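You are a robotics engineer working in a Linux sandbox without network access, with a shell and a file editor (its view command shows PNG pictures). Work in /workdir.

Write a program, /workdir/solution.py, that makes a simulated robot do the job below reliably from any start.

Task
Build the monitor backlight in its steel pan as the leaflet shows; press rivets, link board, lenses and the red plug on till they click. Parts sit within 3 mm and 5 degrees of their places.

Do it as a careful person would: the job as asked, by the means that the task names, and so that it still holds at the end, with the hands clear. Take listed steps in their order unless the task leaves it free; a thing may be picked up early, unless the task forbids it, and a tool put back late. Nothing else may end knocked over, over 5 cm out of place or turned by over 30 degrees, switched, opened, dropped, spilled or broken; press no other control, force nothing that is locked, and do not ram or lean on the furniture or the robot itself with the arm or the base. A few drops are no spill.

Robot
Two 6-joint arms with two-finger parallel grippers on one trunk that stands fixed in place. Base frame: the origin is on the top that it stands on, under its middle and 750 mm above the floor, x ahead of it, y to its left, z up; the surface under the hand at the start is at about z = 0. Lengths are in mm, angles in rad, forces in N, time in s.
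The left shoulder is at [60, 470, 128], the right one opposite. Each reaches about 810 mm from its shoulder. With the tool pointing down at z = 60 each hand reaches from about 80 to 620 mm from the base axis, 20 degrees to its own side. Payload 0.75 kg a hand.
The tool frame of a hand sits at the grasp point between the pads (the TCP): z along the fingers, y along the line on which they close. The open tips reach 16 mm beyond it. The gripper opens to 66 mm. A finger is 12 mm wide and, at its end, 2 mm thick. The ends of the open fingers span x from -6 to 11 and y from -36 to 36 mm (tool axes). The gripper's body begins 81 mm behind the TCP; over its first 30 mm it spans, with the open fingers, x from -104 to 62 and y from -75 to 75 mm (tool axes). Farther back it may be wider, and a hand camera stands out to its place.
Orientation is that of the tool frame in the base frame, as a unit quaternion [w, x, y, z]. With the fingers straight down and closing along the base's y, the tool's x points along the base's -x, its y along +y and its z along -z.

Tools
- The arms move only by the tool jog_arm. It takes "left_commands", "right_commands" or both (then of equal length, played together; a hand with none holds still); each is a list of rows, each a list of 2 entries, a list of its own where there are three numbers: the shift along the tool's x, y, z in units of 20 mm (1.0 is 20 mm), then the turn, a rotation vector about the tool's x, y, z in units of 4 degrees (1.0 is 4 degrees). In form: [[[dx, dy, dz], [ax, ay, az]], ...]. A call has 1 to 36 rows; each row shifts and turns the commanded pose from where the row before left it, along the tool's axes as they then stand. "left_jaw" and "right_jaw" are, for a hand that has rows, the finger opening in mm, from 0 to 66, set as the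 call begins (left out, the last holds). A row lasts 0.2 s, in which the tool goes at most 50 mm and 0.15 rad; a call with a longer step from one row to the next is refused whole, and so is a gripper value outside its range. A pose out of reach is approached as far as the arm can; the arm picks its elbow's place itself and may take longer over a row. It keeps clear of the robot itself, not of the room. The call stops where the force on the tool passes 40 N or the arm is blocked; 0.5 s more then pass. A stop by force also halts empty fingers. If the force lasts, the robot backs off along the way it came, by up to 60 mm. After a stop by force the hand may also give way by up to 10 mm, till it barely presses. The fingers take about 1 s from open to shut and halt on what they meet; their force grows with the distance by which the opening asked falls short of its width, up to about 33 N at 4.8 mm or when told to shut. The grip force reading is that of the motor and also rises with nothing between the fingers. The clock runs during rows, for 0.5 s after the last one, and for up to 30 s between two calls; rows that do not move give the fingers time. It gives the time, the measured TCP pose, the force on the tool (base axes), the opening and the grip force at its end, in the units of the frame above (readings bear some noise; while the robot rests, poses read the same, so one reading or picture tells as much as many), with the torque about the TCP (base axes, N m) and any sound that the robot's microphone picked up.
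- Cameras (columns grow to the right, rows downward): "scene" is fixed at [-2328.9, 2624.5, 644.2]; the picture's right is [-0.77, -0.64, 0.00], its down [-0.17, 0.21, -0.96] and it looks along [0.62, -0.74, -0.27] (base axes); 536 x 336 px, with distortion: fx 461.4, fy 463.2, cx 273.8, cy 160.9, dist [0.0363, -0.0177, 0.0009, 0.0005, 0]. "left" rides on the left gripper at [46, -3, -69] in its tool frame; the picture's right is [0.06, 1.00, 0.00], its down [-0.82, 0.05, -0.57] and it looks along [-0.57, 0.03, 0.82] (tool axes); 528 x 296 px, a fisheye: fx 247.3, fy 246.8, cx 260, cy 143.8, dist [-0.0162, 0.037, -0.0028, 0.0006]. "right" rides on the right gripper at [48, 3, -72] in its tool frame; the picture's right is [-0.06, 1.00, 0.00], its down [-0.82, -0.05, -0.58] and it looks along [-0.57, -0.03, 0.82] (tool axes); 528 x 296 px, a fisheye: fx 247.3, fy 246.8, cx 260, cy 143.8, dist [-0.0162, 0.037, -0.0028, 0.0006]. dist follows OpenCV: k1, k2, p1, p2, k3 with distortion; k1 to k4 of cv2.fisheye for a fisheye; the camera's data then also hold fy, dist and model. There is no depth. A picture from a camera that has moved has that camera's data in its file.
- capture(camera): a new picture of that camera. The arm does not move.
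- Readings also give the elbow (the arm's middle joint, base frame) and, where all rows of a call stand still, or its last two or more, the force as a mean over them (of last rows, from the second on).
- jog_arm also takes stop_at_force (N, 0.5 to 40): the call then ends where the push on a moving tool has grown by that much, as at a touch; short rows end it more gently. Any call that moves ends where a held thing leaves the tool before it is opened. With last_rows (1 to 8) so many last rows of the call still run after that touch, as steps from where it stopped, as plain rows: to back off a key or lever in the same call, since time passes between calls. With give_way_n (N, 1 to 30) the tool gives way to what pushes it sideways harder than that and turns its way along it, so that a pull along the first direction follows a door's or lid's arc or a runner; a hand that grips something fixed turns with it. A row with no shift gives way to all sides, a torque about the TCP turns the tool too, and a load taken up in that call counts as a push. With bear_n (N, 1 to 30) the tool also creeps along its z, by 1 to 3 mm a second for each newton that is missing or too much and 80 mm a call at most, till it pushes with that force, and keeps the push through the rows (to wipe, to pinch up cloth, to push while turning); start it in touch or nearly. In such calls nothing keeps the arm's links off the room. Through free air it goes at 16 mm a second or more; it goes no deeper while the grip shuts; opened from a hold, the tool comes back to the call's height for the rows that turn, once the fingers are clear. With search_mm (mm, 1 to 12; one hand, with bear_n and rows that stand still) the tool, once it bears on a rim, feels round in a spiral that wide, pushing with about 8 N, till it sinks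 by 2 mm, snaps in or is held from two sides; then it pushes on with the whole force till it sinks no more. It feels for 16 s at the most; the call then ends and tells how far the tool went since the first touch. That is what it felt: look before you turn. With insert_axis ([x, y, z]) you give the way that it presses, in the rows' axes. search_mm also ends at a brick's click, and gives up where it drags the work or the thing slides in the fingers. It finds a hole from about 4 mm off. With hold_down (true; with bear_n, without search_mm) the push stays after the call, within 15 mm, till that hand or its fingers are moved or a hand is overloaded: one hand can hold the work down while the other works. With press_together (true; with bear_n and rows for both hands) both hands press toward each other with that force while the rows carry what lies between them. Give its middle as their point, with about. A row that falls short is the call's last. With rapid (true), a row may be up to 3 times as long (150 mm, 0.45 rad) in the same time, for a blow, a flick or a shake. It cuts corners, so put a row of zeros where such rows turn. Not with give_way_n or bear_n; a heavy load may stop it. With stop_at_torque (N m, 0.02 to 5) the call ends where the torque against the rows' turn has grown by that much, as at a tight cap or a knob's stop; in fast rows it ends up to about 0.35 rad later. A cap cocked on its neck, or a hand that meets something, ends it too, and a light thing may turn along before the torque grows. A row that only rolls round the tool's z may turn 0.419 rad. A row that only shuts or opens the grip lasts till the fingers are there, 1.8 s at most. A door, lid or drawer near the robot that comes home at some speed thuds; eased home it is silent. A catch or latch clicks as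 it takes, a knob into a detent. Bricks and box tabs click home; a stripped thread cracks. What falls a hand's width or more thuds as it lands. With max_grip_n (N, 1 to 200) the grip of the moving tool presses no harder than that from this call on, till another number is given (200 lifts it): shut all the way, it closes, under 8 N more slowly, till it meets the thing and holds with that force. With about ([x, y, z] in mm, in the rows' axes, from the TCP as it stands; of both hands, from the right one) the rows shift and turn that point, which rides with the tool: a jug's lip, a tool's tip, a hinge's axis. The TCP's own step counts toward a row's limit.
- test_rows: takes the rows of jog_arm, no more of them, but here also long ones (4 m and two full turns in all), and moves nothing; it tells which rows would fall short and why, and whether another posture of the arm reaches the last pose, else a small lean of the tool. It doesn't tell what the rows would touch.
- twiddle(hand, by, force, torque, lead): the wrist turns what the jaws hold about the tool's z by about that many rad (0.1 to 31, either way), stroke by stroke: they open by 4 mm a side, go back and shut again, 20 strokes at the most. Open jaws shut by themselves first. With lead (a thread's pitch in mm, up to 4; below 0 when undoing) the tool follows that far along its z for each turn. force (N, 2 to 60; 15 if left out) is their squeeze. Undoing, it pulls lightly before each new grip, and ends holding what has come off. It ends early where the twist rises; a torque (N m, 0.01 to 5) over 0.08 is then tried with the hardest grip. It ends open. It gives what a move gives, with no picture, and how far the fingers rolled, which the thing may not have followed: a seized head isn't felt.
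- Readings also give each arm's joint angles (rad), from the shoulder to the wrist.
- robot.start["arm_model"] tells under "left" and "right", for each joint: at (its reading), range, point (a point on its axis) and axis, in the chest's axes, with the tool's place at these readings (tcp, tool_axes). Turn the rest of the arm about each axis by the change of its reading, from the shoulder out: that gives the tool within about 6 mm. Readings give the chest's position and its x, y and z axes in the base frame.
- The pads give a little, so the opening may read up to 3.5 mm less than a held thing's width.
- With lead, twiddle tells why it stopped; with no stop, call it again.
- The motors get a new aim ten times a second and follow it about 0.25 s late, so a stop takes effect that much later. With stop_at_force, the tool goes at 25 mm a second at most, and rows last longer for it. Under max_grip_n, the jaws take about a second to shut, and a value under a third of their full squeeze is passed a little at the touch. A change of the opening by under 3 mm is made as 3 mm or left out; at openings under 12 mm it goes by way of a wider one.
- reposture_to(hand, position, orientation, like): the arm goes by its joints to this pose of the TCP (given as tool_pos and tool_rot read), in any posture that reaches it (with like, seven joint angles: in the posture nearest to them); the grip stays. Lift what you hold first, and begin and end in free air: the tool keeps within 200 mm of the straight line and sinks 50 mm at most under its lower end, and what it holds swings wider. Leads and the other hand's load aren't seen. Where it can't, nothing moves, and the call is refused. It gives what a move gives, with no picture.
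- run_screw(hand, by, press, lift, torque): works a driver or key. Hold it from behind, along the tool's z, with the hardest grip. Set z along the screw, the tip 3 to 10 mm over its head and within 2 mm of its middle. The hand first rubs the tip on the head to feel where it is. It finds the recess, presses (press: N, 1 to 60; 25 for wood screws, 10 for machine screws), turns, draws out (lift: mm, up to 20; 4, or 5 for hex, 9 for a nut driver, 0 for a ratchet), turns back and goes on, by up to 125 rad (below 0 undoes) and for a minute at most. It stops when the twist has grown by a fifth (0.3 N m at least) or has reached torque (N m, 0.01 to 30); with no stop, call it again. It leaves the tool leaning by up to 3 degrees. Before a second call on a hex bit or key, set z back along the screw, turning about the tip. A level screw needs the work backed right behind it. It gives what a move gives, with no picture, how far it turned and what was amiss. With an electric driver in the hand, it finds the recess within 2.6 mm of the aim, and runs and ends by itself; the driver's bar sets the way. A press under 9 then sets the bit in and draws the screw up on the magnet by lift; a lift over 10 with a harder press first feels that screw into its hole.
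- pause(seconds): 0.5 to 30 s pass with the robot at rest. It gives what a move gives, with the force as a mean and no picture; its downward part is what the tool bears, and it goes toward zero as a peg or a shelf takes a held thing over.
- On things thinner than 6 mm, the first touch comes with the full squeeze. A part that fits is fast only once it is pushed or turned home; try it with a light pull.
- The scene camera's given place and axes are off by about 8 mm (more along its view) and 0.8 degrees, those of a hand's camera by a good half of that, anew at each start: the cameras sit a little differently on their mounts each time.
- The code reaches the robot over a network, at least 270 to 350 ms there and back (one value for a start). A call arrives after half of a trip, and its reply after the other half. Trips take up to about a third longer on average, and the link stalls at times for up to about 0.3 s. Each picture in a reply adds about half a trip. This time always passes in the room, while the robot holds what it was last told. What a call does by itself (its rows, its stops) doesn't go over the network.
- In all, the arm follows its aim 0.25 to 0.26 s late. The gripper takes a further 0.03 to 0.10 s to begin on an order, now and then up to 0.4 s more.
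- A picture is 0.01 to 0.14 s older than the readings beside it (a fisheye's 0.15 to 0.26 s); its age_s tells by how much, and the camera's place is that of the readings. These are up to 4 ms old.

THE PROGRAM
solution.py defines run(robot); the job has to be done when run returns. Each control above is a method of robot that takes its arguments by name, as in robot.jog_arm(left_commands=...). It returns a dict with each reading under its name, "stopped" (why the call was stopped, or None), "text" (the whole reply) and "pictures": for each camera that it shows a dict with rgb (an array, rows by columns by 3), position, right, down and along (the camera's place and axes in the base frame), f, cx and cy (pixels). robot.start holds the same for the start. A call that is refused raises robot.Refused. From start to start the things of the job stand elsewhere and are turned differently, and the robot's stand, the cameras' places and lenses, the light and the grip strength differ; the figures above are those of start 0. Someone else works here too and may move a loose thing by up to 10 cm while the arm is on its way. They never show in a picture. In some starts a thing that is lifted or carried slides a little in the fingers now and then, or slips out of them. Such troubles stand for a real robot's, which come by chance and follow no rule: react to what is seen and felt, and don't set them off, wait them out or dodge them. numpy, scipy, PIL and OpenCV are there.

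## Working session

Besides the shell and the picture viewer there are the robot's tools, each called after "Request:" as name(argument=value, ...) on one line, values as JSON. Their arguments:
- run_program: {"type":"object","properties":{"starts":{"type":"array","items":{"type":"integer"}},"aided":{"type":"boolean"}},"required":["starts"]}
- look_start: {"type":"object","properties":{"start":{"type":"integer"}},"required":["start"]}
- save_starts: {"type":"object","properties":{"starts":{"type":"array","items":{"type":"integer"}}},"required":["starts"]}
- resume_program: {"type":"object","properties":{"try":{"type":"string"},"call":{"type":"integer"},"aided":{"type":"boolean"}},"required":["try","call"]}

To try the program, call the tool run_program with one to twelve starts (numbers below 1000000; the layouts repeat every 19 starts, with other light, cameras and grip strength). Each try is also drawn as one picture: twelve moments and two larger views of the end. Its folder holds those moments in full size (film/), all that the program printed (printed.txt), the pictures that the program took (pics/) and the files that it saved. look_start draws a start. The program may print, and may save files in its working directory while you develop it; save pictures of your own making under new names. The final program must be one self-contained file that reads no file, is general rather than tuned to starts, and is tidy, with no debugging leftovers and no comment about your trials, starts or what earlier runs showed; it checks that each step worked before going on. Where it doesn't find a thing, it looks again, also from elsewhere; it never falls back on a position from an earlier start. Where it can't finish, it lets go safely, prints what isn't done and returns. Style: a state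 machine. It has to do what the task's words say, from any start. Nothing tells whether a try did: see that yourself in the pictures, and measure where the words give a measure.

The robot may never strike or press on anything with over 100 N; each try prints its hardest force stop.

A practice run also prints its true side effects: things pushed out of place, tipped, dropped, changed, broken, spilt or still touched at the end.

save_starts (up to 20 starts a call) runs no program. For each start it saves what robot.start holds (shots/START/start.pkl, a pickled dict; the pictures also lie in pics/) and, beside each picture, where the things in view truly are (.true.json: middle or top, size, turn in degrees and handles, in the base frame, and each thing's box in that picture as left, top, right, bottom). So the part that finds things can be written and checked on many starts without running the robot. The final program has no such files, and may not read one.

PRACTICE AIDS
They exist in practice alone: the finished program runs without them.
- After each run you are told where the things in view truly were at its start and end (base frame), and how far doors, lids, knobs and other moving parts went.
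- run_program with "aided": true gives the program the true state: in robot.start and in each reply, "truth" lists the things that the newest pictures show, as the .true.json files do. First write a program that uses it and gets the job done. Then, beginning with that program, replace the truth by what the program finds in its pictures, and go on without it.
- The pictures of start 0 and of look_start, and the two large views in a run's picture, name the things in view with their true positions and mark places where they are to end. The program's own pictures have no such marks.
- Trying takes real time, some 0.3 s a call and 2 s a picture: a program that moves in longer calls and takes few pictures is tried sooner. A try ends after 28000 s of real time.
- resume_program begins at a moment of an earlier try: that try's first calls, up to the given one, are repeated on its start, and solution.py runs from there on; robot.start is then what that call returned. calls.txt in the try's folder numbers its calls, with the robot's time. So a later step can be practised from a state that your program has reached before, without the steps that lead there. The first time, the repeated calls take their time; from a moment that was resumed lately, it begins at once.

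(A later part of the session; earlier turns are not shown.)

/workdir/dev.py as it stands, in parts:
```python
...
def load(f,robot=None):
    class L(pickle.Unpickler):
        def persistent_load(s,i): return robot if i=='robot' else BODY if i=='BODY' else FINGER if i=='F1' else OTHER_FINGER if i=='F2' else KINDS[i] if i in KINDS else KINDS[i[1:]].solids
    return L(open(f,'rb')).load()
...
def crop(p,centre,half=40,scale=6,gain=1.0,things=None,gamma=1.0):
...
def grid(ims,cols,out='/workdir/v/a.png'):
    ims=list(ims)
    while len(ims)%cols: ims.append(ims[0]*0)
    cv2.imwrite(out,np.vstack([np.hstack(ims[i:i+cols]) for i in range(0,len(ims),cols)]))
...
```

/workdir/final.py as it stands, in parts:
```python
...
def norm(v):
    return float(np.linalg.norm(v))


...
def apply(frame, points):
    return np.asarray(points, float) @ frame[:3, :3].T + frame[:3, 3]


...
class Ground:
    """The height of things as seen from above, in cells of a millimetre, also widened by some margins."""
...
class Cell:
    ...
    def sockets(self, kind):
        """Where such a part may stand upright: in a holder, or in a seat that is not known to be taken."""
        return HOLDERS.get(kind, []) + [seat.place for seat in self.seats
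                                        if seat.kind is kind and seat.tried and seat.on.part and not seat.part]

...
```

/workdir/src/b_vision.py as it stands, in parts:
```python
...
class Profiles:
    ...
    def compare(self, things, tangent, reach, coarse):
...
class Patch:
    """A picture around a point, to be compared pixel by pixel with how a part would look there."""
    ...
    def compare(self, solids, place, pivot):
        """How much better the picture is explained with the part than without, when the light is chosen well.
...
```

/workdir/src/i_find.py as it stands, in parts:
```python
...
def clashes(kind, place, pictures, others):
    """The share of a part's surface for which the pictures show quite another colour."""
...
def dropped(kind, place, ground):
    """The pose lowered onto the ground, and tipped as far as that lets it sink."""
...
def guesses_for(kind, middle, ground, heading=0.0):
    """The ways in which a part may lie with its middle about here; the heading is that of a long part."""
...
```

```bash
cd /workdir; cat src/k_job.py; cat dev.py
```

```text
from j_work import *
# ---------------------------------------------------------------- the job


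class State(Enum):
    CALIBRATE = auto()      # find the kit, and each arm's errors
    SURVEY = auto()         # look over the table for parts that are not known
    CHOOSE = auto()         # take the next seat, and a part for it or one that is in the way
    INSPECT = auto()        # look closely at that part
    GRASP = auto()
    LAY = auto()            # put it down on the board, to take it anew or to have it out of the way
    ALIGN = auto()          # hold it over its seat and measure both
    FIT = auto()            # feel it into its seat and push it home
    CHECK = auto()          # see that it has stayed there
    PRESS = auto()          # push it home with the fingertips
    AUDIT = auto()          # look over the whole build
    RECOVER = auto()        # after a move that was stopped or a part that slipped
    GIVE_UP = auto()
    FINISH = auto()


# How often a state may come up on the way to one seat.
PATIENCE = {State.CALIBRATE: 3, State.SURVEY: 6, State.CHOOSE: 24, State.INSPECT: 24, State.ALIGN: 14,
            State.RECOVER: 10}
TAPS, ROUNDS, PRESSES, AUDITS = 5, 3, 2, 3
SWAY = np.array([(np.cos(a), np.sin(a), 0) for a in np.arange(13) * np.pi / 4] + [(0, 0, 0)])


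class Job:
    def __init__(self, robot):
        self.cell = Cell(robot)
        self.seats = self.cell.seats
        self.seat = self.part = self.move = self.cord = None
        self.arm, self.pictures = self.cell.arms[0], []
        self.visits = dict.fromkeys(State, 0)
        self.rounds = self.presses = self.audits = 0

    def run(self, state=State.CALIBRATE):
        while state:
            self.visits[state] += 1
            if self.visits[state] > PATIENCE.get(state, np.inf):
                state = State.GIVE_UP
            try:
                state = getattr(self, state.name.lower())()
            except Interrupted as reason:
                print(f"{state.name.capitalize()} was interrupted: {reason}")
                state = {State.GIVE_UP: State.FINISH, State.FINISH: None}.get(state, State.RECOVER)
        undone = [seat.kind.name for seat in self.seats if not seat.part]
        print(f"Not done: {', '.join(undone)}." if undone else "The backlight is built.")

    @property
    def clicked(self):
        return self.cell.link.clicked

    def shun(self):
        """Has the present part taken in another way next time."""
        if self.move and self.move.part is self.part:
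            self.part.shunned.append((self.move.arm.side, self.move.pick))

    def calibrate(self):
        cell, self.pictures = self.cell, []
        for arm in cell.arms[::-1]:
            cell.park(arm)
        for arm in cell.arms:
            pictures = cell.calibrate(arm, 15 + 25 * (self.visits[State.CALIBRATE] - 1))
            cell.park(arm)
            if not pictures:
                return State.CALIBRATE
            self.pictures += pictures
        cell.floor = Ground([(KIT, np.eye(4))] + surroundings(cell.arms))
        return State.SURVEY

    def survey(self):
        cell, again = self.cell, self.visits[State.SURVEY] - 1
        spots = np.array(OVERVIEWS + WIDER_VIEWS * (again > 0)) + 35 * SWAY[3 * again % 8, :2] * (again > 0)
        pictures, self.pictures = self.pictures + cell.overviews(spots, 25 * (again % 3) * (-1) ** again), []
        if again > 2:
            cell.refuted = []
        cell.take_stock(pictures)
        return State.SURVEY if not again and any(cell.missing(kind) for kind in LOOKS) else State.CHOOSE

    def choose(self):
        cell, self.presses = self.cell, 0
        self.seat = next((seat for seat in self.seats if not seat.part), None)
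        if not self.seat:
            return State.AUDIT
        loose = [part for part in cell.parts if not part.seated]
        parts = ([part for part in loose if part.in_pan and len(part.shunned) < 4]
                 or [part for part in loose if part.kind is self.seat.kind])
        if not parts:
            return State.SURVEY
        self.part = min(parts, key=self.effort) if len(parts) > 1 else parts[0]
        return State.INSPECT

    def effort(self, part):
        if part.kind is not self.seat.kind:
            return -1.0
        move = plan_move(self.cell.arms, part, self.seat.place, self.cell.ground(part), stops=False)
        return min(move.cost if move else np.inf, 2 * REGRASP) + 2.0 * len(part.shunned)

    def inspect(self):
        cell, part, expected = self.cell, self.part, self.part.middle
        pictures = cell.close_views(part, (0, 0, 40, -40)[self.visits[State.INSPECT] % 4])
        if not cell.find_again(part, pictures):
            cell.doubt(part)
            cell.parts.remove(part)
            self.pictures = pictures
            return State.SURVEY
        if norm(part.middle - expected) > 15:
            return State.INSPECT
        if part.kind is not self.seat.kind:
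            if not part.in_pan:
                return State.CHOOSE
        elif self.seat.holds(part.place):
            if part.home or part.kind is BAR:
                return self.accept()
            if self.presses < PRESSES:
                return State.PRESS
        self.cord = cord_near(part, pictures)
        return State.GRASP

    def grasp(self):
        cell, part, ground = self.cell, self.part, self.cell.ground(self.part)
        wanted = part.kind is self.seat.kind
        goal = self.seat.place if wanted else next(s for s in self.seats if s.kind is part.kind).drawn
        move = self.move = plan_move(cell.arms, part, goal, ground, self.cord, direct=wanted)
        if not move:
            part.shunned.append((None, np.eye(4)))
            return State.CHOOSE
        arm = self.arm = move.arm
        note("plan", arm.side, move.final, move.cost, [round(np.arctan2(t[2, 0], -t[2, 2]) / DEG) for t in (move.pick, move.target @ move.grasp)], move.opening, move.target[:3, 3])
        cell.travel(arm, shifted(move.pick, 32 * EZ), jaw=move.opening + 10)
        arm.lower(shifted(move.pick, 23 * EZ))
        place, fit = refine(part.kind, part.place, [cell.look(arm)], cell.things(part), (1.5, 1.5, 0.2, 0.01, 0.01, 0.05))
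        note("pre", fit.support, fit.count, fit.twist[:3])
        if fit.support < 0.3:
            self.shun()
            return State.INSPECT
        part.place, move.pick = place, fit.motion @ move.pick
        for _ in range(3):
            arm.lower(shifted(move.pick, -0.2 * EZ), 13, touching=True, jaw=move.opening)
            off = log6(inv(arm.tip) @ move.pick)
            note("at", arm.tip[:3, 3] - move.pick[:3, 3])
            if norm(off[:3]) < 1.8:
                arm.jaws(0)
                break
        note("grip", arm.opening, move.width)
        if abs(arm.opening - (move.width - 1.2)) > 1.5:
            self.shun()
            if arm.opening < 3:
                cell.doubt(part)
            arm.jaws(move.opening)
            arm.rise(30)
            return State.INSPECT
        arm.load, arm.gripped, arm.hold = part, arm.opening, exp6(off * [1, 0, 1, 0, 1, 0]) @ inv(move.grasp)
        self.rounds, self.presses, cell.link.clicked, part.home = 0, 0, False, False
        return State.ALIGN if move.final else State.LAY

    def lay(self):
        arm = self.arm
        tip = self.move.target @ inv(arm.hold)
        self.cell.travel(arm, shifted(tip, 20 * EZ))
        arm.lower(shifted(tip, 11 * EZ))
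        arm.lower(shifted(tip, -0.5 * EZ), 4, touching=True)
        note("laid", arm.tip[:3, 3] - tip[:3, 3])
        self.let_go()
        return State.INSPECT

    def put_back(self):
        """Makes the place where the part was taken its target again."""
        move, arm = self.move, self.arm
        place = move.pick @ arm.hold
        sunk = self.cell.ground().gap(apply(place, self.part.kind.points), 0)
        move.final, move.target, move.release = False, shifted(place, max(-sunk, 0) * EZ), move.opening
        self.shun()
        return State.LAY

    def let_go(self):
        arm = self.arm
        arm.load.place, arm.load = arm.tip @ arm.hold, None
        arm.bear(0)
        arm.jaws(self.move.release)
        arm.rise(28)

    def align(self):
        cell, arm, seat = self.cell, self.arm, self.seat
        self.rounds += 1
        if self.rounds > ROUNDS:
            return self.put_back()
        tip = shifted(seat.like(self.move.target) @ inv(arm.hold), (seat.kind.entry + 6) * EZ)
        cell.travel(arm, shifted(tip, 9 * EZ))
        arm.lower(tip)
        pictures = [cell.look(arm)]
        if seat.kind in (RIVET, PLUG) or self.rounds > 1:
            pictures += cell.watch(arm)
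        seen = cell.see_load(arm, pictures)
        if min(seen, cell.see_seat(pictures, seat)) < 0.3:
            return State.ALIGN
        self.move.target = seat.like(self.part.place)
        tips, ground = shifted(self.move.target @ inv(arm.hold), 0.8 * seat.kind.engaged * EZ)[None], cell.ground()
        note("hand", rate_hand(arm, ground, tips), finger_gap(ground, tips, np.array([self.move.width]), 0))
        if not np.isfinite(strain(arm, tips)[0]) or min(ground.gap(spread_out(tips, BODY_POINTS), 3)[0],
                                                        finger_gap(ground, tips, np.array([self.move.width]), 0)[0] + 1) < 0:
            return self.put_back()
        return State.FIT

    def fit(self):
        arm, kind = self.arm, self.seat.kind
        tip, search, self.seat.tried = self.move.target @ inv(arm.hold), Search(kind.capture), True
        for _ in range(TAPS):
            aim = search.best()
            arm.lower(shifted(tip, (*aim, kind.engaged - 1.5)), kind.entry - kind.engaged + 4, touching=True)
            landed = arm.tip[:3, 3] - tip[:3, 3]
            note("tap", aim, landed)
            if self.push(tip[2, 3]):
                self.let_go()
                return State.CHECK
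            search.missed(landed[:2])
        return State.ALIGN

    def push(self, level):
        """Pushes the held part harder and harder while it is in its seat. Gives whether it is."""
        arm, kind = self.arm, self.seat.kind
        amiss = (self.seat.drawn - self.seat.place)[:3, 3] * (1, 1, 0) * (kind is RIVET)
        for force, sway in ((11, 0),) if kind is BAR else ((16, 0), (23, 0), (13, 2.5), (32, 0)):
            if self.clicked or kind is BAR and arm.tip[2, 3] < level + 1:
                return True
            arm.bear(force, amiss + sway * SWAY if sway else SWAY[-1:])
            note("push", force, arm.tip[:3, 3] - (self.move.target @ inv(arm.hold))[:3, 3], self.clicked)
            if arm.tip[2, 3] - level > (kind.entry + kind.engaged) / 2 and not self.clicked:
                return False
        return True

    def check(self):
        cell, part = self.cell, self.part
        part.place, part.home = self.seat.like(part.place), self.clicked
        if part.home:
            return self.accept()
        if part.kind is BAR or self.presses >= PRESSES:
            return State.INSPECT
        place, fit = refine(part.kind, part.place, [cell.look(self.arm)], cell.things(part),
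                            (0.7, 0.7, 0.7, 0.01, 0.01, 0.01))
        note("after", fit.support, fit.count, fit.twist[:3], part.home)
        if fit.support < 0.55 or not self.seat.holds(place):
            return State.INSPECT
        part.place = place
        return State.PRESS

    def accept(self):
        """The part is home in its seat."""
        part, place = self.part, self.seat.like(self.part.place)
        part.place = place @ exp6(log6(inv(place) @ part.place) * [1, 1, 0, 0, 0, 1])
        part.seated, self.seat.part, self.cell.link.clicked = True, part, False
        self.visits = dict.fromkeys(State, 0)
        return State.CHOOSE

    def press(self):
        cell, part, kind = self.cell, self.part, self.part.kind
        self.presses += 1
        top = np.r_[part.place[:2, 3], self.seat.place[2, 3] + kind.points[:, 2].max()]
        headings, leans = (v.ravel() for v in np.meshgrid(np.arange(24) * np.pi / 12, np.array([0, -15, -30]) * DEG))
        rotations = pointing(headings, leans)
        tips = pose(top - 4.95 * rotations[..., 0] * (leans < 0)[:, None], rotations)
        costs = np.array([rate_hand(arm, cell.ground(), tips) + 2 * (leans < 0) for arm in cell.arms])
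        side, best = np.unravel_index(costs.argmin(), costs.shape)
        if not np.isfinite(costs[side, best]):
            return State.INSPECT
        arm, tip = cell.arms[side], tips[best]
        self.arm = arm
        cell.travel(arm, shifted(tip, 22 * EZ), jaw=7)
        arm.lower(shifted(tip, 13 * EZ))
        arm.lower(shifted(tip, (kind.engaged - 1.5) * EZ), 5, touching=True)
        note("poke", arm.tip[:3, 3] - tip[:3, 3])
        for force in (23, 32):
            if not self.clicked and arm.tip[2, 3] > tip[2, 3] - 2.5:
                arm.bear(force)
                note("poke", force, arm.tip[:3, 3] - tip[:3, 3], self.clicked)
        arm.bear(0)
        arm.rise(14)
        arm.rise(16, jaw=40)
        return State.CHECK

    def audit(self):
        cell, self.audits = self.cell, self.audits + 1
        pictures = cell.overviews(((0, -60), (0, 55)))
        for seat in self.seats if self.audits <= AUDITS else ():
            part = seat.part
            if any(other.on is seat for other in self.seats):
                continue
            if not best_views(pictures, part.middle, 1):
                pictures += cell.close_views(part)
            place, fit = refine(part.kind, part.place, best_views(pictures, part.middle, 2), cell.things(part),
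                                (1, 1, 0.7, 0.01, 0.01, 0.01))
            note("audit", part.kind.name, fit.support, fit.count, fit.twist[:3])
            if fit.support < 0.25 or not seat.holds(place):
                self.seat, self.part, seat.part, part.seated = seat, part, None, False
                return State.INSPECT
        return State.FINISH

    def recover(self):
        cell, arm, part = self.cell, self.arm, self.part
        if cell.floor is None:
            return State.CALIBRATE
        cell.link.call("pause", seconds=0.6)
        if arm.load and self.clicked:
            self.let_go()
        elif arm.slipped:
            part.place, arm.load = dropped(part.kind, arm.tip @ arm.hold, cell.ground()), None
        for each in cell.arms:
            if each.tip[2, 3] < TRAVEL - 5:
                if not each.load:
                    each.jaws(each.opening + 5)
                each.rise(TRAVEL - each.tip[2, 3])
        if arm.load:
            return State.ALIGN if self.move.final else State.LAY
        if part not in cell.parts or part.seated:
            return State.CHOOSE
        if self.clicked and part.kind is self.seat.kind:
            return State.CHECK
        self.shun()
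        return State.INSPECT

    def give_up(self):
        if self.arm.load:
            self.put_back()
            self.lay()
        return State.FINISH

    def finish(self):
        for arm in self.cell.arms:
            self.cell.park(arm)


def run(robot):
    Job(robot).run()
import sys; sys.path.insert(0,'/workdir/src'); sys.path.insert(0,'/workdir')
import glob,os,importlib
globals().update({k:v for k,v in vars(importlib.import_module(os.path.basename(sorted(glob.glob('/workdir/src/[a-z]_*.py'))[-1])[:-3])).items() if not k.startswith('__')})
import pickle,time,io
np.set_printoptions(suppress=True,linewidth=190,precision=2)
KINDS={k.name:k for k in (PAN,BAR,RIVET,LINK,LENS,PLUG)}; KINDS['bar']=BAR
class Spy:
    """counts and records calls, reports sounds and stops"""
    def __init__(s,robot,n=0,record=False):
        s._r=robot; s.n=n; s.start=robot.start; s.Refused=robot.Refused; s.truth=robot.start.get('truth'); s.clock=0; s.rec=open('replies.pkl','wb') if record else None; s.events=[]
    def __getattr__(s,name):
        def f(**k):
            try: r=getattr(s._r,name)(**k)
            except s.Refused as e: print('   REFUSED',name,e); s.events.append(f'refused@{s.n}'); raise
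            s.n+=1
            if name!='capture': s.clock=r.get('clock')
            if r.get('truth'): s.truth=r['truth']
            if s.rec:
                d=dict(r); d['pictures']={c:{**p,'rgb':cv2.imencode('.png',np.asarray(p['rgb']))[1]} for c,p in (r.get('pictures') or {}).items()}; pickle.dump((s.n,name,k,d),s.rec); s.rec.flush()
            ex={k:v for k,v in r.items() if not k.startswith(('left','right','chest')) and k not in('stopped','text','clock','pictures','taken','truth') and v}
            if ex or r['stopped']:
                print(f'   [call {s.n}]',r['stopped'] or '',ex or '')
                if r['stopped'] or ex!={'heard':'snap'}: s.events.append(f"{str(r['stopped'] or ex.get('heard') or ex)[:28]}@{s.n}")
            return r
        return f
@__import__("functools").lru_cache(1)
def replies(d):
    h=open(d+'/replies.pkl','rb'); out=[]
    while True:
        try: out.append(pickle.load(h))
        except Exception: return out
class Replay:
    class Refused(Exception): pass
    def __init__(s,d,n): s.R=[e for e in replies(d) if e[0]>n]; s.start={}
    def __getattr__(s,name):
        def f(**k):
            while True:
                n,nm,_,r=s.R.pop(0)
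                if nm==name: break
                print('   (replay skips',n,nm,')')
            return {**r,"pictures":{c:{**p,"rgb":cv2.imdecode(p["rgb"],1)} for c,p in r["pictures"].items()}}
        return f
class Dumper(pickle.Pickler):
    def persistent_id(s,o):
        if isinstance(o,Spy): return 'robot'
        if isinstance(o,Kind): return o.name
        if o is BODY: return 'BODY'
        if o is FINGER: return 'F1'
        if o is OTHER_FINGER: return 'F2'
        for k in KINDS.values():
            if o is k.solids: return 'S'+k.name
    def reducer_override(s,o):
        if type(o) is Picture:
            d=dict(vars(o)); d.pop('yuv'); d['rgb']=d['rgb'].astype(np.float16); return _pic,(),d,None,None,_setpic
        if type(o) is Ground:
            import zlib; return _ground,(zlib.compress(o.heights.tobytes(),1),)
        return NotImplemented
def _pic(): return Picture.__new__(Picture)
def _setpic(p,d): p.hiding=[]; p.__dict__.update(d); p.rgb=p.rgb.astype(np.float32); p.tint(1)
def _ground(b):
    import zlib; g=Ground(); g.heights=np.frombuffer(zlib.decompress(b),np.float32).reshape(g.SIZE).copy(); return g
def save(o,f): 
    with open(f,'wb') as h: Dumper(h).dump(o)
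def load(f,robot=None):
    class L(pickle.Unpickler):
        def persistent_load(s,i): return robot if i=='robot' else BODY if i=='BODY' else FINGER if i=='F1' else OTHER_FINGER if i=='F2' else KINDS[i] if i in KINDS else KINDS[i[1:]].solids
    return L(open(f,'rb')).load()
def mark(cell,o=None):
    n=cell.link.robot.n; save(cell if o is None else o,f'at{n}.pkl'); print(f'== call {n} t={cell.link.robot.clock}')
def layout(s):
    import lay
    T=lay.things(s%19); O=np.array([t['centre'] for t in T if 'pan' in t['name']][0],float); O[2]=0
    return [(k,np.array(t['centre'])-O,t) for t in T for k,n in ((RIVET,'rivet'),(LINK,'link'),(LENS,'lens'),(PLUG,'plug')) if n in t['name']]
def show(arm,tag='',ref=None):
    t=arm.tip; print(tag,(t[:3,3]-(0 if ref is None else ref[:3,3])).round(2),'w',arm.opening,'F',arm.reading('wrist_force'))
def crop(p,centre,half=40,scale=6,gain=1.0,things=None,gamma=1.0):
    u,v=p.project(np.array(centre,float)); hx,hy=(half,half) if np.isscalar(half) else half
    M=np.array([[scale,0,(hx-u)*scale],[0,scale,(hy-v)*scale]],float)
    im=cv2.warpAffine(p.rgb[...,::-1].copy(),M,(int(2*hx*scale),int(2*hy*scale)),flags=cv2.INTER_CUBIC)
    im=np.clip(255*(np.clip(im*gain,0,255)/255)**gamma,0,255).astype(np.uint8)
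    if things:
        pts=edge_points(p,things,4/scale)[0]; eye=p.frame[:3,3]
        near=cast(eye,unit(pts-eye),list(things)+p.riders())[0]; pts=pts[near*(np.linalg.norm(pts-eye,axis=1)-.6)<1]
        for x,y in p.project(pts)@M[:,:2].T+M[:,2]:
            if 0<=x<im.shape[1]-1 and 0<=y<im.shape[0]-1: im[int(round(y)),int(round(x))]=(0,255,0)
    return im
def grid(ims,cols,out='/workdir/v/a.png'):
    ims=list(ims)
    while len(ims)%cols: ims.append(ims[0]*0)
    cv2.imwrite(out,np.vstack([np.hstack(ims[i:i+cols]) for i in range(0,len(ims),cols)]))
def ortho(p,z,xs,ys,scale=5,gamma=.8,things=None):
    X,Y=np.meshgrid(np.arange(xs[1],xs[0],-1/scale),np.arange(ys[1],ys[0],-1/scale),indexing='ij')
    px=p.project(np.stack([X,Y,0*X+z],-1)); im=p.sample(px,p.rgb)[...,::-1]*p.inside(px)[...,None]
    im=np.ascontiguousarray(np.clip(255*(np.clip(im,0,255)/255)**gamma,0,255).astype(np.uint8))
    for y in np.arange(np.ceil(ys[0]/10)*10,ys[1],10):
        u=int((ys[1]-y)*scale); cv2.line(im,(u,0),(u,8),(0,0,255)); cv2.putText(im,str(int(y)),(u-10,20),0,.35,(0,0,255))
    return im
WHERE=[None]
def start_number(): return int((WHERE[0] or os.getcwd()).split('start')[-1].split('_')[0])
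def origin():
    import lay
    return np.array([t['centre'] for t in lay.things(start_number()%19) if 'pan' in t['name']][0],float)*[1,1,0]
def true_of(c,part,near=None):
    """(true middle - believed middle, true tilt, true yaw) from the newest picture's truth"""
    word={'link board':'link','light bar':'bar'}.get(part.kind.name,part.kind.name); near=part.middle if near is None else near
    T=[t for t in c.link.robot.truth or [] if word in t['name'] and 'centre' in t]
    if not T: return None
    t=min(T,key=lambda t:norm(t['centre']-origin()-near)); return t['centre']-origin()-near,t.get('tilt'),t.get('yaw')
def surveys():
    fs=glob.glob('/workdir/runs/019_start*/at41.pkl')+glob.glob('/workdir/runs/020_start*/at41.pkl')+glob.glob('/workdir/runs/027_start*/at41.pkl')
    return sorted(((int(f.split('start')[1].split('/')[0]),f) for f in fs),key=lambda e:e[0]%19)
_layout=layout
def layout(s):
    extra={9:[(LENS,np.array([106,-106,12.]),{'yaw':0}),(RIVET,np.array([94,-66,13.]),{'yaw':48})],10:[(LENS,np.array([104,-34,12.]),{'yaw':0})],15:[(RIVET,np.array([141,-118,13.]),{'yaw':13})],16:[(RIVET,np.array([95,-102,13.]),{'yaw':-9})]}
    return _layout(s)+extra.get(s%19,[])

import functools
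@functools.lru_cache(None)
def _origin(s):
    import lay
    return np.array([t['centre'] for t in lay.things(s%19) if 'pan' in t['name']][0],float)*[1,1,0]
def origin(): return _origin(start_number())
SHORT=dict(CALIBRATE='',SURVEY='S',CHOOSE='',INSPECT='i',GRASP='g',LAY='L',ALIGN='a',FIT='f',CHECK='c',PRESS='P',AUDIT='A',RECOVER='R',GIVE_UP='X',FINISH='.')
TRAIL=[]
def hook(saving=True,until=None):
    for st in State:
        def wrapped(job,st=st,f=getattr(Job,st.name.lower())):
            r=job.cell.link.robot; t0=time.process_time()
            if until and until(job,st): raise SystemExit
            if saving and st not in (State.CALIBRATE,State.SURVEY,State.CHOOSE): save((job,st),f'ck{r.n}_{st.name}.pkl')
            print(f"{st.name} {job.part.kind.name if job.part and st not in (State.CHOOSE,State.SURVEY) else ''} n={r.n} t={r.clock}",flush=True); TRAIL.append(SHORT[st.name])
            out=f(job)
            if st is State.CHOOSE and out is State.INSPECT: TRAIL.append(' '+{BAR:'B',RIVET:'R',LINK:'K',LENS:'L',PLUG:'P'}[job.part.kind]+':')
            if st in (State.INSPECT,State.ALIGN,State.CHECK) and job.part:
                p=job.part; e=true_of(job.cell,p); print('    belief',p.middle.round(1),'tilt',round(np.arccos(np.clip(p.place[2,2],-1,1))/DEG),'truth',e and e[0].round(1),e and e[1],f'cpu {time.process_time()-t0:.1f}')
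            if st is State.SURVEY: print('    parts',*[f"{p.kind.name[:4]}({p.middle[0]:.0f},{p.middle[1]:.0f})" for p in job.cell.parts if not p.seated],f'cpu {time.process_time()-t0:.1f}')
            return out
        setattr(Job,st.name.lower(),wrapped)
    _push=Job.push
    def push(job,level):
        ok=_push(job,level)
        if not ok: TRAIL.append('-')
        return ok
    Job.push=push
def harness(robot,ck=None,until=None):
    import traceback
    out=sys.stdout; sys.stdout=open('log.txt','w'); t0=time.time(); err=''
    robot=Spy(robot,int(os.path.basename(ck)[2:].split('_')[0]) if ck else 0,True); hook(True,until)
    try:
        if ck: job,st=load(ck,robot); job.run(st)
        else: job=Job(robot); job.run()
    except SystemExit: pass
    except Exception: err=traceback.format_exc(); print(err)
    sys.stdout.close(); sys.stdout=out
    print(''.join(TRAIL),f'| {sum(bool(s.part) for s in job.seats)}/12',*robot.events,f'cpu {time.process_time():.0f} real {time.time()-t0:.0f}',err[-500:])
def replay(ck,states=1):
    d=os.path.dirname(ck); WHERE[0]=d; n=int(os.path.basename(ck)[2:].split('_')[0]); robot=Spy(Replay(d,n),n); job,st=load(ck,robot)
    job.seen=[]; _look=Cell.look
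    def look(c,a): p=_look(c,a); job.seen.append(p); return p
    Cell.look=look
    for _ in range(states): st=getattr(job,st.name.lower())(); print('->',st)
    Cell.look=_look
    return job
def case(kind,s,n): return load(glob.glob(f'/tmp/cases/{kind}_{s}_{n}_*.pkl')[0])
```

```bash
cd /workdir; cat t46.py; echo ------; cat t48.py; echo ------; cat t49.py; echo -----; cat ed.py; cat lg.sh; ls /tmp/hyp 2>/dev/null | wc -l; ls /tmp/cases | wc -l; ls /tmp/cases | sed 's/_.*_/ /' | sort | uniq -c
```

```text
# cache the INSPECT cases: pictures, things, last pose, truth
from dev import *
import contextlib,re
ALL=pickle.load(open('/tmp/insp.pkl','rb')); os.makedirs('/tmp/cases',exist_ok=True)
_find=Cell.find_again
class Got(Exception): pass
def find(c,part,pictures): raise Got((c,part,pictures))
Cell.find_again=find; L0=Cell.look
for d,n,kind,bad,lost in ALL:
    if kind=='light' or not os.path.exists(f'{d}/ck{n}_INSPECT.pkl'): continue
    out=f"/tmp/cases/{kind}_{d.split('start')[1]}_{n}_{int(bad or lost)}.pkl"
    if os.path.exists(out): continue
    try:
        with contextlib.redirect_stdout(io.StringIO()): replay(f'{d}/ck{n}_INSPECT.pkl')
    except Got as g:
        c,part,pictures=g.args[0]; word={'link board':'link'}.get(part.kind.name,part.kind.name)
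        T=[{**t,'centre':t['centre']-origin()} for t in c.link.robot.truth if word in t['name'] and 'centre' in t]
        for a in c.arms: a.sightings=[]
        save((c,part,pictures,T),out)
    except Exception as e: print(d,n,repr(e)[:80])
    Cell.look=L0
------
from dev import *
for a in sys.argv[1:]:
    c,part,P,T=case(*a.split(':')); t=min(T,key=lambda t:norm(t['centre']-part.middle)); kind=part.kind
    things=c.things(part); g=Ground(things); mid=t['centre']+(1.5,-1,0)
    pa=[Patch(p,mid,kind.reach+9,things) for p in P]
    G=guesses_for(kind,mid,g)
    G+=[shifted(pose((0,0,0),about(2,h)@about(0,tl*DEG))@pose(-kind.middle),mid) for tl in (0,35,145,180) for h in np.arange(8 if tl%180 else 1)*np.pi/4]
    R=[]; t0=time.time()
    for q in G:
        s,pl=match(pa,kind.solids,q,pose(apply(q,kind.middle)),(3,3,3,.3,.3,.3),8)
        R.append((s,refine(kind,pl,P,things,sigma=(.3,.3,.3,.02,.02,.02),stages=((1,2),))[1].support,pl))
    R.sort(key=merit_of,reverse=True); U=[]
    for r in R:
        if all(r[2][:3,2]@u[2][:3,2]<.95 for u in U): U.append(r)
    print(a,'true tilt',t['tilt'],f'{(time.time()-t0)/len(G):.3f}',*[f"| {s:.0f} {u:.2f} t{np.arccos(pl[2,2])/DEG:.0f} e{norm(apply(pl,kind.middle)-t['centre']):.1f} n{sum(r[2][:3,2]@pl[:3,2]>.95 for r in R)}" for s,u,pl in U[:4]])
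------
# hypotheses for every cached case (edge-refined), saved for tuning the ranking
from dev import *
half=int(sys.argv[1]); os.makedirs('/tmp/hyp',exist_ok=True); seen=[]; F=[]
for f in sorted(glob.glob('/tmp/cases/*.pkl'),key=lambda f:(f.split('_')[0],f.split('_')[1],int(f.split('_')[2]))):
    if 'link' in f or '_42_1' in f: continue
    c,part,P,T=load(f); t=min(T,key=lambda t:norm(t['centre']-part.middle)) if T else None
    if t is None or norm(t['centre']-part.middle)>20 or any(p.seated and p.kind is part.kind and norm(p.middle-t['centre'])<8 for p in c.parts): continue
    key=(f.split('_')[:2],tuple(t['centre']//3),(t['tilt'] or 0)//10)
    if seen.count(key)>=2: continue
    seen.append(key)
    if len(seen)%2!=half: continue
    kind=part.kind; things=c.things(part); g=Ground(things); rng=np.random.default_rng(len(seen)); mid=t['centre']+np.r_[rng.normal(0,1.3,2),0]
    G=guesses_for(kind,mid,g)+[s for s in c.sockets(kind) if norm(s[:3,3]-mid)<24]
    for tl,n in ((0,1),(30,6),(60,10),(90,12),(120,10),(150,6),(180,1)):
        for h in np.arange(n)*2*np.pi/n:
            for roll in (np.arange(6)*np.pi/6 if kind is PLUG else [0]):
                if tl==90 and kind is not PLUG: continue
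                q=pose(mid,about(2,h)@about(0,tl*DEG)@about(2,roll))@pose(-kind.middle)
                G.append(shifted(q,-g.gap(apply(q,kind.points),0)*EZ))
    pa=[Patch(p,mid,kind.reach+9,things) for p in P]; H=[]
    pre=[np.mean([x.compare(kind.solids,q,q)[0] for x in pa]) for q in G] if kind is PLUG else np.zeros(len(G))
    for k in np.argsort(pre)[::-1][:70]:
        pl,r=refine(kind,G[k],P,things,sigma=(3,3,1,.15,.15,.25),stages=((2,5),(1,3)),most=120)
        pl,fi=refine(kind,pl,P,things)
        H.append((k,r.support,fi.support,fi.count,pl))
    pickle.dump((t,mid,H),open(f.replace('cases','hyp'),'wb'))
-----
def sub(f,a,b,n=1):
    f='/workdir/src/'+[x for x in __import__('os').listdir('/workdir/src') if x.startswith(f+'_')][0] if len(f)==1 else f
    s=open(f).read(); assert s.count(a)>=1,(f,a); assert n==0 or s.count(a)==1,('many',f,a); open(f,'w').write(s.replace(a,b))
def between(f,a,b,new):
    f='/workdir/src/'+[x for x in __import__('os').listdir('/workdir/src') if x.startswith(f+'_')][0] if len(f)==1 else f
    s=open(f).read(); i=s.index(a); j=s.index(b,i) if b else len(s); open(f,'w').write(s[:i]+new+s[j:])
# lg.sh run start fromword towords : condensed log
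awk -v a="$3" -v b="$4" '$0~a{f=1} b!=""&&$0~b{f=0} f' runs/$1_start$2/log.txt | grep -v "^CHOOSE\|    pan \|    hand \|cord end\|    load ([^0]\|load (0, [13]\|load (0, 0, [-3]" | sed -e 's/  */ /g; s/\[ /[/g; s/ \]/]/g; s/ cpu [0-9.]*//; s/ t=[0-9.]*//; s/ False$//' | awk '/^[A-Z][A-Z]/{printf "\n%s",$0;next}{printf " |%s",$0}' | cut -c1-${W:-420}; echo
0
310
     58 lens 0.pkl
     16 lens 1.pkl
      8 link 0.pkl
     23 plug 0.pkl
     25 plug 1.pkl
    107 rivet 0.pkl
     73 rivet 1.pkl
```

```bash
cd /workdir; python3 - <<'E'
s=open('t49.py').read()
s=s.replace("    if t is None or norm","    if not hasattr(c,'seats'): c.seats=[]\n    if t is None or norm")
open('t49.py','w').write(s)
E
export OMP_NUM_THREADS=1; (time python3 t49.py 0) > /tmp/t49_0.txt 2>&1 & (time python3 t49.py 1) > /tmp/t49_1.txt 2>&1; wait; tail -5 /tmp/t49_0.txt /tmp/t49_1.txt; ls /tmp/hyp | wc -l
```

```text
218tail: option used in invalid context -- 5
```

```bash
cd /workdir; cat /tmp/t49_0.txt | tail -n 6; cat /tmp/t49_1.txt | tail -n 6; ls /tmp/hyp | sed 's/_.*//' | uniq -c; python3 - <<'E'
import pickle,glob
for f in sorted(glob.glob('/tmp/hyp/*'))[::40]:
    t,mid,H=pickle.load(open(f,'rb')); print(f,{k:v for k,v in t.items() if k in('name','tilt','yaw','size','centre')},len(H))
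E
```

```text
real	7m6.087s
user	6m55.464s
sys	0m1.529s

real	7m3.404s
user	6m52.746s
sys	0m1.549s
     71 lens
     41 plug
    106 rivet
/tmp/hyp/lens_39_386_0.pkl {'name': 'round lens', 'centre': array([129.,  74.,  12.]), 'size': [17.0, 17.0, 10.0], 'yaw': -137.0, 'tilt': 0} 48
/tmp/hyp/lens_65_498_1.pkl {'name': 'round lens', 'centre': array([ 125., -327.,    9.]), 'size': [17.0, 17.0, 10.0], 'yaw': 163.0, 'tilt': 31} 48
/tmp/hyp/plug_57_1180_1.pkl {'name': 'red power plug', 'centre': array([149.,  43.,  17.]), 'size': [12.0, 18.0, 20.0], 'yaw': 37.0, 'tilt': 9} 70
/tmp/hyp/rivet_39_326_0.pkl {'name': 'black push rivet', 'centre': array([  -7., -163.,   13.]), 'size': [12.0, 12.0, 16.0], 'yaw': 68.0, 'tilt': 91} 47
/tmp/hyp/rivet_71_447_0.pkl {'name': 'black push rivet', 'centre': array([-37., -96.,  26.]), 'size': [12.0, 12.0, 16.0], 'yaw': 81.0, 'tilt': 0} 48
/tmp/hyp/rivet_73_688_1.pkl {'name': 'black push rivet', 'centre': array([ 42., -91.,  17.]), 'size': [12.0, 12.0, 16.0], 'yaw': -153.0, 'tilt': 98} 48
```

```bash
cd /workdir; cat > t50.py <<'E'
# features of the cached hypotheses
from dev import *
half=int(sys.argv[1]); OUT=[]
for f in sorted(glob.glob('/tmp/hyp/*.pkl'))[half::2]:
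    t,mid,H=pickle.load(open(f,'rb')); c,part,P,T=load(f.replace('hyp','cases')); kind=part.kind
    if not hasattr(c,'seats'): c.seats=[]
    things=c.things(part); g=Ground(things); pa=[Patch(p,mid,kind.reach+9,things) for p in P]; R=[]
    n0=len(guesses_for(kind,mid,g)); socks=[s for s in c.sockets(kind) if norm(s[:3,3]-mid)<24]
    for k,rs,s,cnt,pl in H:
        pts=apply(pl,kind.points); m=apply(pl,kind.middle)
        gain=np.mean([x.compare(kind.solids,pl,pl)[0] for x in pa])
        sock=any(norm(pl[:3,3]-q[:3,3])<2+kind.engaged and pl[2,2]>.9 for q in socks)
        amiss=max(g.gap(pts,2),-g.gap(pts,-2)); rest=pl-g.gap(pts,0)*np.outer([0,0,1,0],[0,0,0,1]); d=dropped(kind,pl,g)
        fall=apply(rest,kind.middle)[2]-apply(d,kind.middle)[2]
        R.append((k,k<n0+len(socks),rs,s,cnt,gain,amiss,fall,sock,clashes(kind,pl,P,things),norm(m-t['centre']),np.arccos(np.clip(pl[2,2],-1,1))/DEG-t['tilt']))
    OUT.append((f[9:-4],t['tilt'],np.array(R,float)))
pickle.dump(OUT,open(f'/tmp/feat{half}.pkl','wb'))
E
export OMP_NUM_THREADS=1; python3 t50.py 0 & python3 t50.py 1; wait
cat > t51.py <<'E'
import pickle,numpy as np,itertools
np.set_printoptions(suppress=True,precision=2,linewidth=200)
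O=pickle.load(open('/tmp/feat0.pkl','rb'))+pickle.load(open('/tmp/feat1.pkl','rb'))
def good(R): return (R[:,10]<2.2)&(np.abs(R[:,11])<14)
def score(R,wg,wa,wf,wc,plug):
    k,base,rs,s,cnt,gain,amiss,fall,sock,cl=R[:,:10].T
    return s+wg*gain/100-(1-sock)*(np.minimum(wa*np.maximum(amiss-1,0),.4)+(not plug)*wf*np.clip(fall-.3,0,2))-wc*cl
if __name__=='__main__':
  for kind in ('lens','rivet','plug'):
    C=[o for o in O if o[0].startswith(kind)]; able=[o for o in C if good(o[2]).any()]
    print(kind,len(C),'able',len(able),'not:',[(o[0][len(kind)+1:],o[1]) for o in C if not good(o[2]).any()])
    print(' old',sum(good(R)[np.argmax(score(R,0,.08,0,1,1)-9*(1-R[:,1]))] for _,_,R in able))
    res=[]
    for w in itertools.product((0,.3,.6,1,2,4),(0,.08,.2),(0,.05,.15),(0,1)):
        res.append((sum(good(R)[np.argmax(score(R,*w,kind=='plug'))] for _,_,R in able),w))
    res.sort(reverse=True); print(' ',res[:8],res[-1])
E
python3 t51.py
```

```text
lens 71 able 67 not: [('57_623_1', 38), ('57_568_1', 0), ('65_347_1', 14), ('68_684_1', 0)]
 old 60
  [(np.int64(67), (0.6, 0.2, 0.05, 1)), (np.int64(67), (0.6, 0.2, 0.05, 0)), (np.int64(67), (0.3, 0.2, 0.05, 1)), (np.int64(67), (0.3, 0.2, 0.05, 0)), (np.int64(67), (0.3, 0.2, 0, 1)), (np.int64(67), (0.3, 0.2, 0, 0)), (np.int64(67), (0.3, 0.08, 0, 1)), (np.int64(67), (0.3, 0.08, 0, 0))] (np.int64(63), (0, 0, 0, 0))
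rivet 106 able 98 not: [('39_163_0', 91), ('73_382_0', 91), ('73_583_0', 98), ('73_635_0', 98), ('73_688_1', 98), ('39_141_1', 0), ('39_169_1', 91), ('73_522_0', 91)]
 old 68
  [(np.int64(82), (4, 0.2, 0.15, 1)), (np.int64(82), (4, 0.2, 0.15, 0)), (np.int64(82), (4, 0.08, 0.15, 1)), (np.int64(82), (4, 0.08, 0.15, 0)), (np.int64(82), (4, 0.08, 0.05, 1)), (np.int64(82), (4, 0.08, 0.05, 0)), (np.int64(82), (4, 0.08, 0, 1)), (np.int64(82), (4, 0.08, 0, 0))] (np.int64(67), (0, 0.2, 0.15, 0))
plug 41 able 39 not: [('57_1180_1', 9), ('57_928_1', 44)]
 old 26
  [(np.int64(37), (1, 0.2, 0.15, 1)), (np.int64(37), (1, 0.2, 0.15, 0)), (np.int64(37), (1, 0.2, 0.05, 1)), (np.int64(37), (1, 0.2, 0.05, 0)), (np.int64(37), (1, 0.2, 0, 1)), (np.int64(37), (1, 0.2, 0, 0)), (np.int64(37), (0.6, 0.2, 0.15, 1)), (np.int64(37), (0.6, 0.2, 0.15, 0))] (np.int64(35), (0, 0, 0, 0))
```

```bash
cd /workdir; cat > t52.py <<'E'
from t51 import *
import sys
for n,tl,R in O:
    if n.startswith(sys.argv[1]):
        s=score(R,1.5,.12,.1,0,n[0]=='p'); b=s.argmax(); g=good(R)
        if not g[b]:
            f=lambda r:f"sup {r[3]:.2f} gain {r[5]:.0f} am {r[6]:.1f} fall {r[7]:.1f} so {r[8]:.0f} e {r[10]:.1f} dt {r[11]:.0f}"
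            print(n,tl,'BEST',f(R[b]),'| TRUE',f(R[np.argmax(s-9*~g)]) if g.any() else '')
E
python3 t52.py rivet; python3 t52.py plug; python3 t52.py lens
```

```text
rivet_39_163_0 91 BEST sup 0.31 gain 7 am -0.6 fall 4.4 so 0 e 18.4 dt 58 | TRUE 
rivet_39_177_1 0 BEST sup 0.71 gain 215 am 0.4 fall 0.0 so 0 e 6.8 dt 179 | TRUE sup 0.94 gain 230 am 6.9 fall 1.3 so 0 e 1.1 dt 2
rivet_57_166_1 26 BEST sup 0.60 gain 215 am 5.1 fall 1.8 so 1 e 2.9 dt -20 | TRUE sup 0.96 gain 210 am 4.4 fall 2.3 so 0 e 0.6 dt 1
rivet_66_114_0 91 BEST sup 0.49 gain 171 am 0.4 fall 0.0 so 0 e 5.2 dt -2 | TRUE sup 0.61 gain 153 am 0.1 fall 0.1 so 0 e 0.9 dt -0
rivet_68_127_1 91 BEST sup 0.61 gain 142 am 3.5 fall 0.3 so 0 e 3.4 dt 1 | TRUE sup 0.52 gain 111 am 0.5 fall 0.0 so 0 e 1.9 dt -6
rivet_72_296_1 180 BEST sup 0.85 gain 166 am 6.7 fall 1.3 so 1 e 6.5 dt -178 | TRUE sup 0.76 gain 170 am 0.2 fall 0.2 so 0 e 0.4 dt -3
rivet_73_382_0 91 BEST sup 0.44 gain 229 am 0.1 fall 1.2 so 0 e 2.7 dt -10 | TRUE 
rivet_73_583_0 98 BEST sup 0.40 gain -43 am -1.3 fall 0.3 so 0 e 9.4 dt 2 | TRUE 
rivet_73_635_0 98 BEST sup 0.30 gain -27 am 6.1 fall 3.5 so 1 e 10.7 dt -89 | TRUE 
rivet_73_688_1 98 BEST sup 0.28 gain -12 am -0.2 fall 0.2 so 0 e 11.5 dt -0 | TRUE 
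rivet_74_189_1 180 BEST sup 0.96 gain 220 am 6.6 fall 1.3 so 1 e 6.6 dt -178 | TRUE sup 0.82 gain 225 am 0.2 fall 0.2 so 0 e 0.9 dt -3
rivet_74_242_1 180 BEST sup 0.89 gain 164 am 6.4 fall 1.3 so 1 e 6.2 dt -178 | TRUE sup 0.79 gain 166 am 0.1 fall 0.2 so 0 e 0.5 dt -3
rivet_74_574_1 180 BEST sup 0.92 gain 232 am 6.4 fall 1.3 so 1 e 6.1 dt -178 | TRUE sup 0.86 gain 235 am 0.1 fall 0.3 so 0 e 0.8 dt -4
rivet_74_671_1 180 BEST sup 0.94 gain 184 am 6.3 fall 1.3 so 1 e 6.1 dt -178 | TRUE sup 0.83 gain 186 am 0.2 fall 0.2 so 0 e 0.8 dt -3
rivet_74_778_1 180 BEST sup 0.93 gain 169 am 6.6 fall 1.5 so 1 e 6.4 dt -177 | TRUE sup 0.78 gain 172 am 0.1 fall 0.3 so 0 e 0.8 dt -4
rivet_39_141_1 0 BEST sup 0.71 gain 202 am 0.2 fall 0.1 so 0 e 7.6 dt 179 | TRUE 
rivet_39_169_1 91 BEST sup 0.31 gain 15 am -0.6 fall 0.6 so 0 e 10.2 dt 31 | TRUE 
rivet_62_133_0 91 BEST sup 0.62 gain 160 am 3.5 fall 0.1 so 0 e 3.6 dt -0 | TRUE sup 0.39 gain 126 am 1.5 fall 1.5 so 0 e 1.4 dt 11
rivet_64_112_0 91 BEST sup 0.42 gain 108 am 1.3 fall 0.1 so 0 e 1.8 dt -28 | TRUE sup 0.37 gain 102 am 0.9 fall 0.0 so 0 e 1.5 dt -8
rivet_65_102_0 91 BEST sup 0.36 gain 129 am 0.8 fall 0.0 so 0 e 5.6 dt -17 | TRUE sup 0.31 gain 132 am 1.1 fall 0.2 so 0 e 1.4 dt 1
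rivet_71_129_0 91 BEST sup 0.47 gain 151 am 0.2 fall 1.0 so 0 e 3.6 dt 74 | TRUE sup 0.60 gain 125 am 0.3 fall 0.0 so 0 e 0.7 dt -1
rivet_72_316_1 180 BEST sup 0.80 gain 175 am 6.7 fall 1.3 so 1 e 6.5 dt -178 | TRUE sup 0.73 gain 178 am 0.3 fall 0.2 so 0 e 0.6 dt -3
rivet_73_199_1 34 BEST sup 0.66 gain 258 am 0.1 fall 1.1 so 0 e 5.7 dt 121 | TRUE sup 0.90 gain 259 am 3.9 fall 2.1 so 0 e 1.0 dt -3
rivet_73_522_0 91 BEST sup 0.47 gain 95 am 6.2 fall 1.5 so 0 e 5.0 dt 4 | TRUE 
rivet_74_209_1 180 BEST sup 0.91 gain 210 am 6.4 fall 1.3 so 1 e 6.4 dt -179 | TRUE sup 0.82 gain 213 am 0.2 fall 0.3 so 0 e 0.8 dt -4
rivet_74_275_1 180 BEST sup 0.84 gain 171 am 6.5 fall 1.4 so 1 e 6.4 dt -177 | TRUE sup 0.76 gain 173 am 0.1 fall 0.3 so 0 e 0.7 dt -3
rivet_74_455_1 180 BEST sup 0.80 gain 231 am 6.5 fall 1.3 so 1 e 6.3 dt -179 | TRUE sup 0.73 gain 234 am 0.1 fall 0.2 so 0 e 0.7 dt -3
rivet_74_638_1 180 BEST sup 0.93 gain 201 am 6.4 fall 1.4 so 1 e 6.1 dt -178 | TRUE sup 0.85 gain 199 am 0.2 fall 0.1 so 0 e 0.7 dt -2
rivet_74_758_1 180 BEST sup 0.93 gain 166 am 6.4 fall 1.3 so 1 e 6.2 dt -178 | TRUE sup 0.83 gain 170 am 0.0 fall 0.2 so 0 e 0.7 dt -3
plug_57_1167_1 56 BEST sup 0.47 gain 179 am 0.7 fall 2.6 so 0 e 3.2 dt 27 | TRUE sup 0.32 gain 120 am 1.1 fall 3.1 so 0 e 1.2 dt 7
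plug_57_1180_1 9 BEST sup 0.37 gain 56 am 1.4 fall 2.6 so 0 e 3.2 dt 15 | TRUE 
plug_57_919_1 31 BEST sup 0.31 gain 181 am 2.1 fall 1.2 so 0 e 1.5 dt 140 | TRUE sup 0.38 gain 161 am 0.3 fall 2.2 so 0 e 2.0 dt -8
plug_57_861_1 57 BEST sup 0.48 gain 262 am 2.2 fall 1.1 so 0 e 3.7 dt 5 | TRUE sup 0.45 gain 247 am 0.8 fall 0.7 so 0 e 1.2 dt 9
plug_57_899_1 51 BEST sup 0.35 gain 196 am 0.7 fall 1.0 so 0 e 4.7 dt 45 | TRUE sup 0.31 gain 174 am 0.9 fall 3.5 so 0 e 1.9 dt 1
plug_57_928_1 44 BEST sup 0.35 gain 218 am 2.0 fall 3.1 so 0 e 4.1 dt -28 | TRUE 
lens_57_623_1 38 BEST sup 0.70 gain 134 am 0.3 fall 0.6 so 0 e 2.9 dt 103 | TRUE 
lens_66_467_0 180 BEST sup 0.77 gain 266 am 0.2 fall 1.7 so 0 e 3.1 dt -157 | TRUE sup 0.87 gain 239 am 0.5 fall 0.2 so 0 e 0.8 dt -4
lens_57_568_1 0 BEST sup 0.45 gain 120 am 0.2 fall 0.7 so 0 e 2.7 dt 5 | TRUE 
lens_65_347_1 14 BEST sup 0.50 gain 100 am 1.4 fall 0.3 so 0 e 3.4 dt -5 | TRUE 
lens_65_489_1 31 BEST sup 0.58 gain 177 am 2.4 fall 1.1 so 0 e 2.1 dt 20 | TRUE sup 0.51 gain 172 am 1.1 fall 2.6 so 0 e 1.0 dt -1
lens_68_684_1 0 BEST sup 0.46 gain 95 am -2.3 fall 1.2 so 0 e 4.9 dt 10 | TRUE 
```

```bash
cd /workdir; cat > t53.py <<'E'
from dev import *
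from t51 import O,score,good
ims=[]
for a in sys.argv[1:]:
    n,tl,R=[o for o in O if o[0].startswith(a)][0]; t,mid,H=pickle.load(open(f'/tmp/hyp/{n}.pkl','rb')); c,part,P,T=load(f'/tmp/cases/{n}.pkl')
    s=score(R,1.5,.12,.1,0,n[0]=='p'); b=s.argmax(); g=np.argmax(s-9*~good(R))
    for p in P[:2]:
        for th in (None,[(part.kind.solids,H[b][4])],[(part.kind.solids,H[g][4])]): ims.append(crop(p,t['centre'],28,4,1.6,th,.7))
grid(ims,6)
E
python3 t53.py rivet_66_114 rivet_68_127 rivet_62_133 rivet_65_102 rivet_71_129
```

```text
(no output)
```

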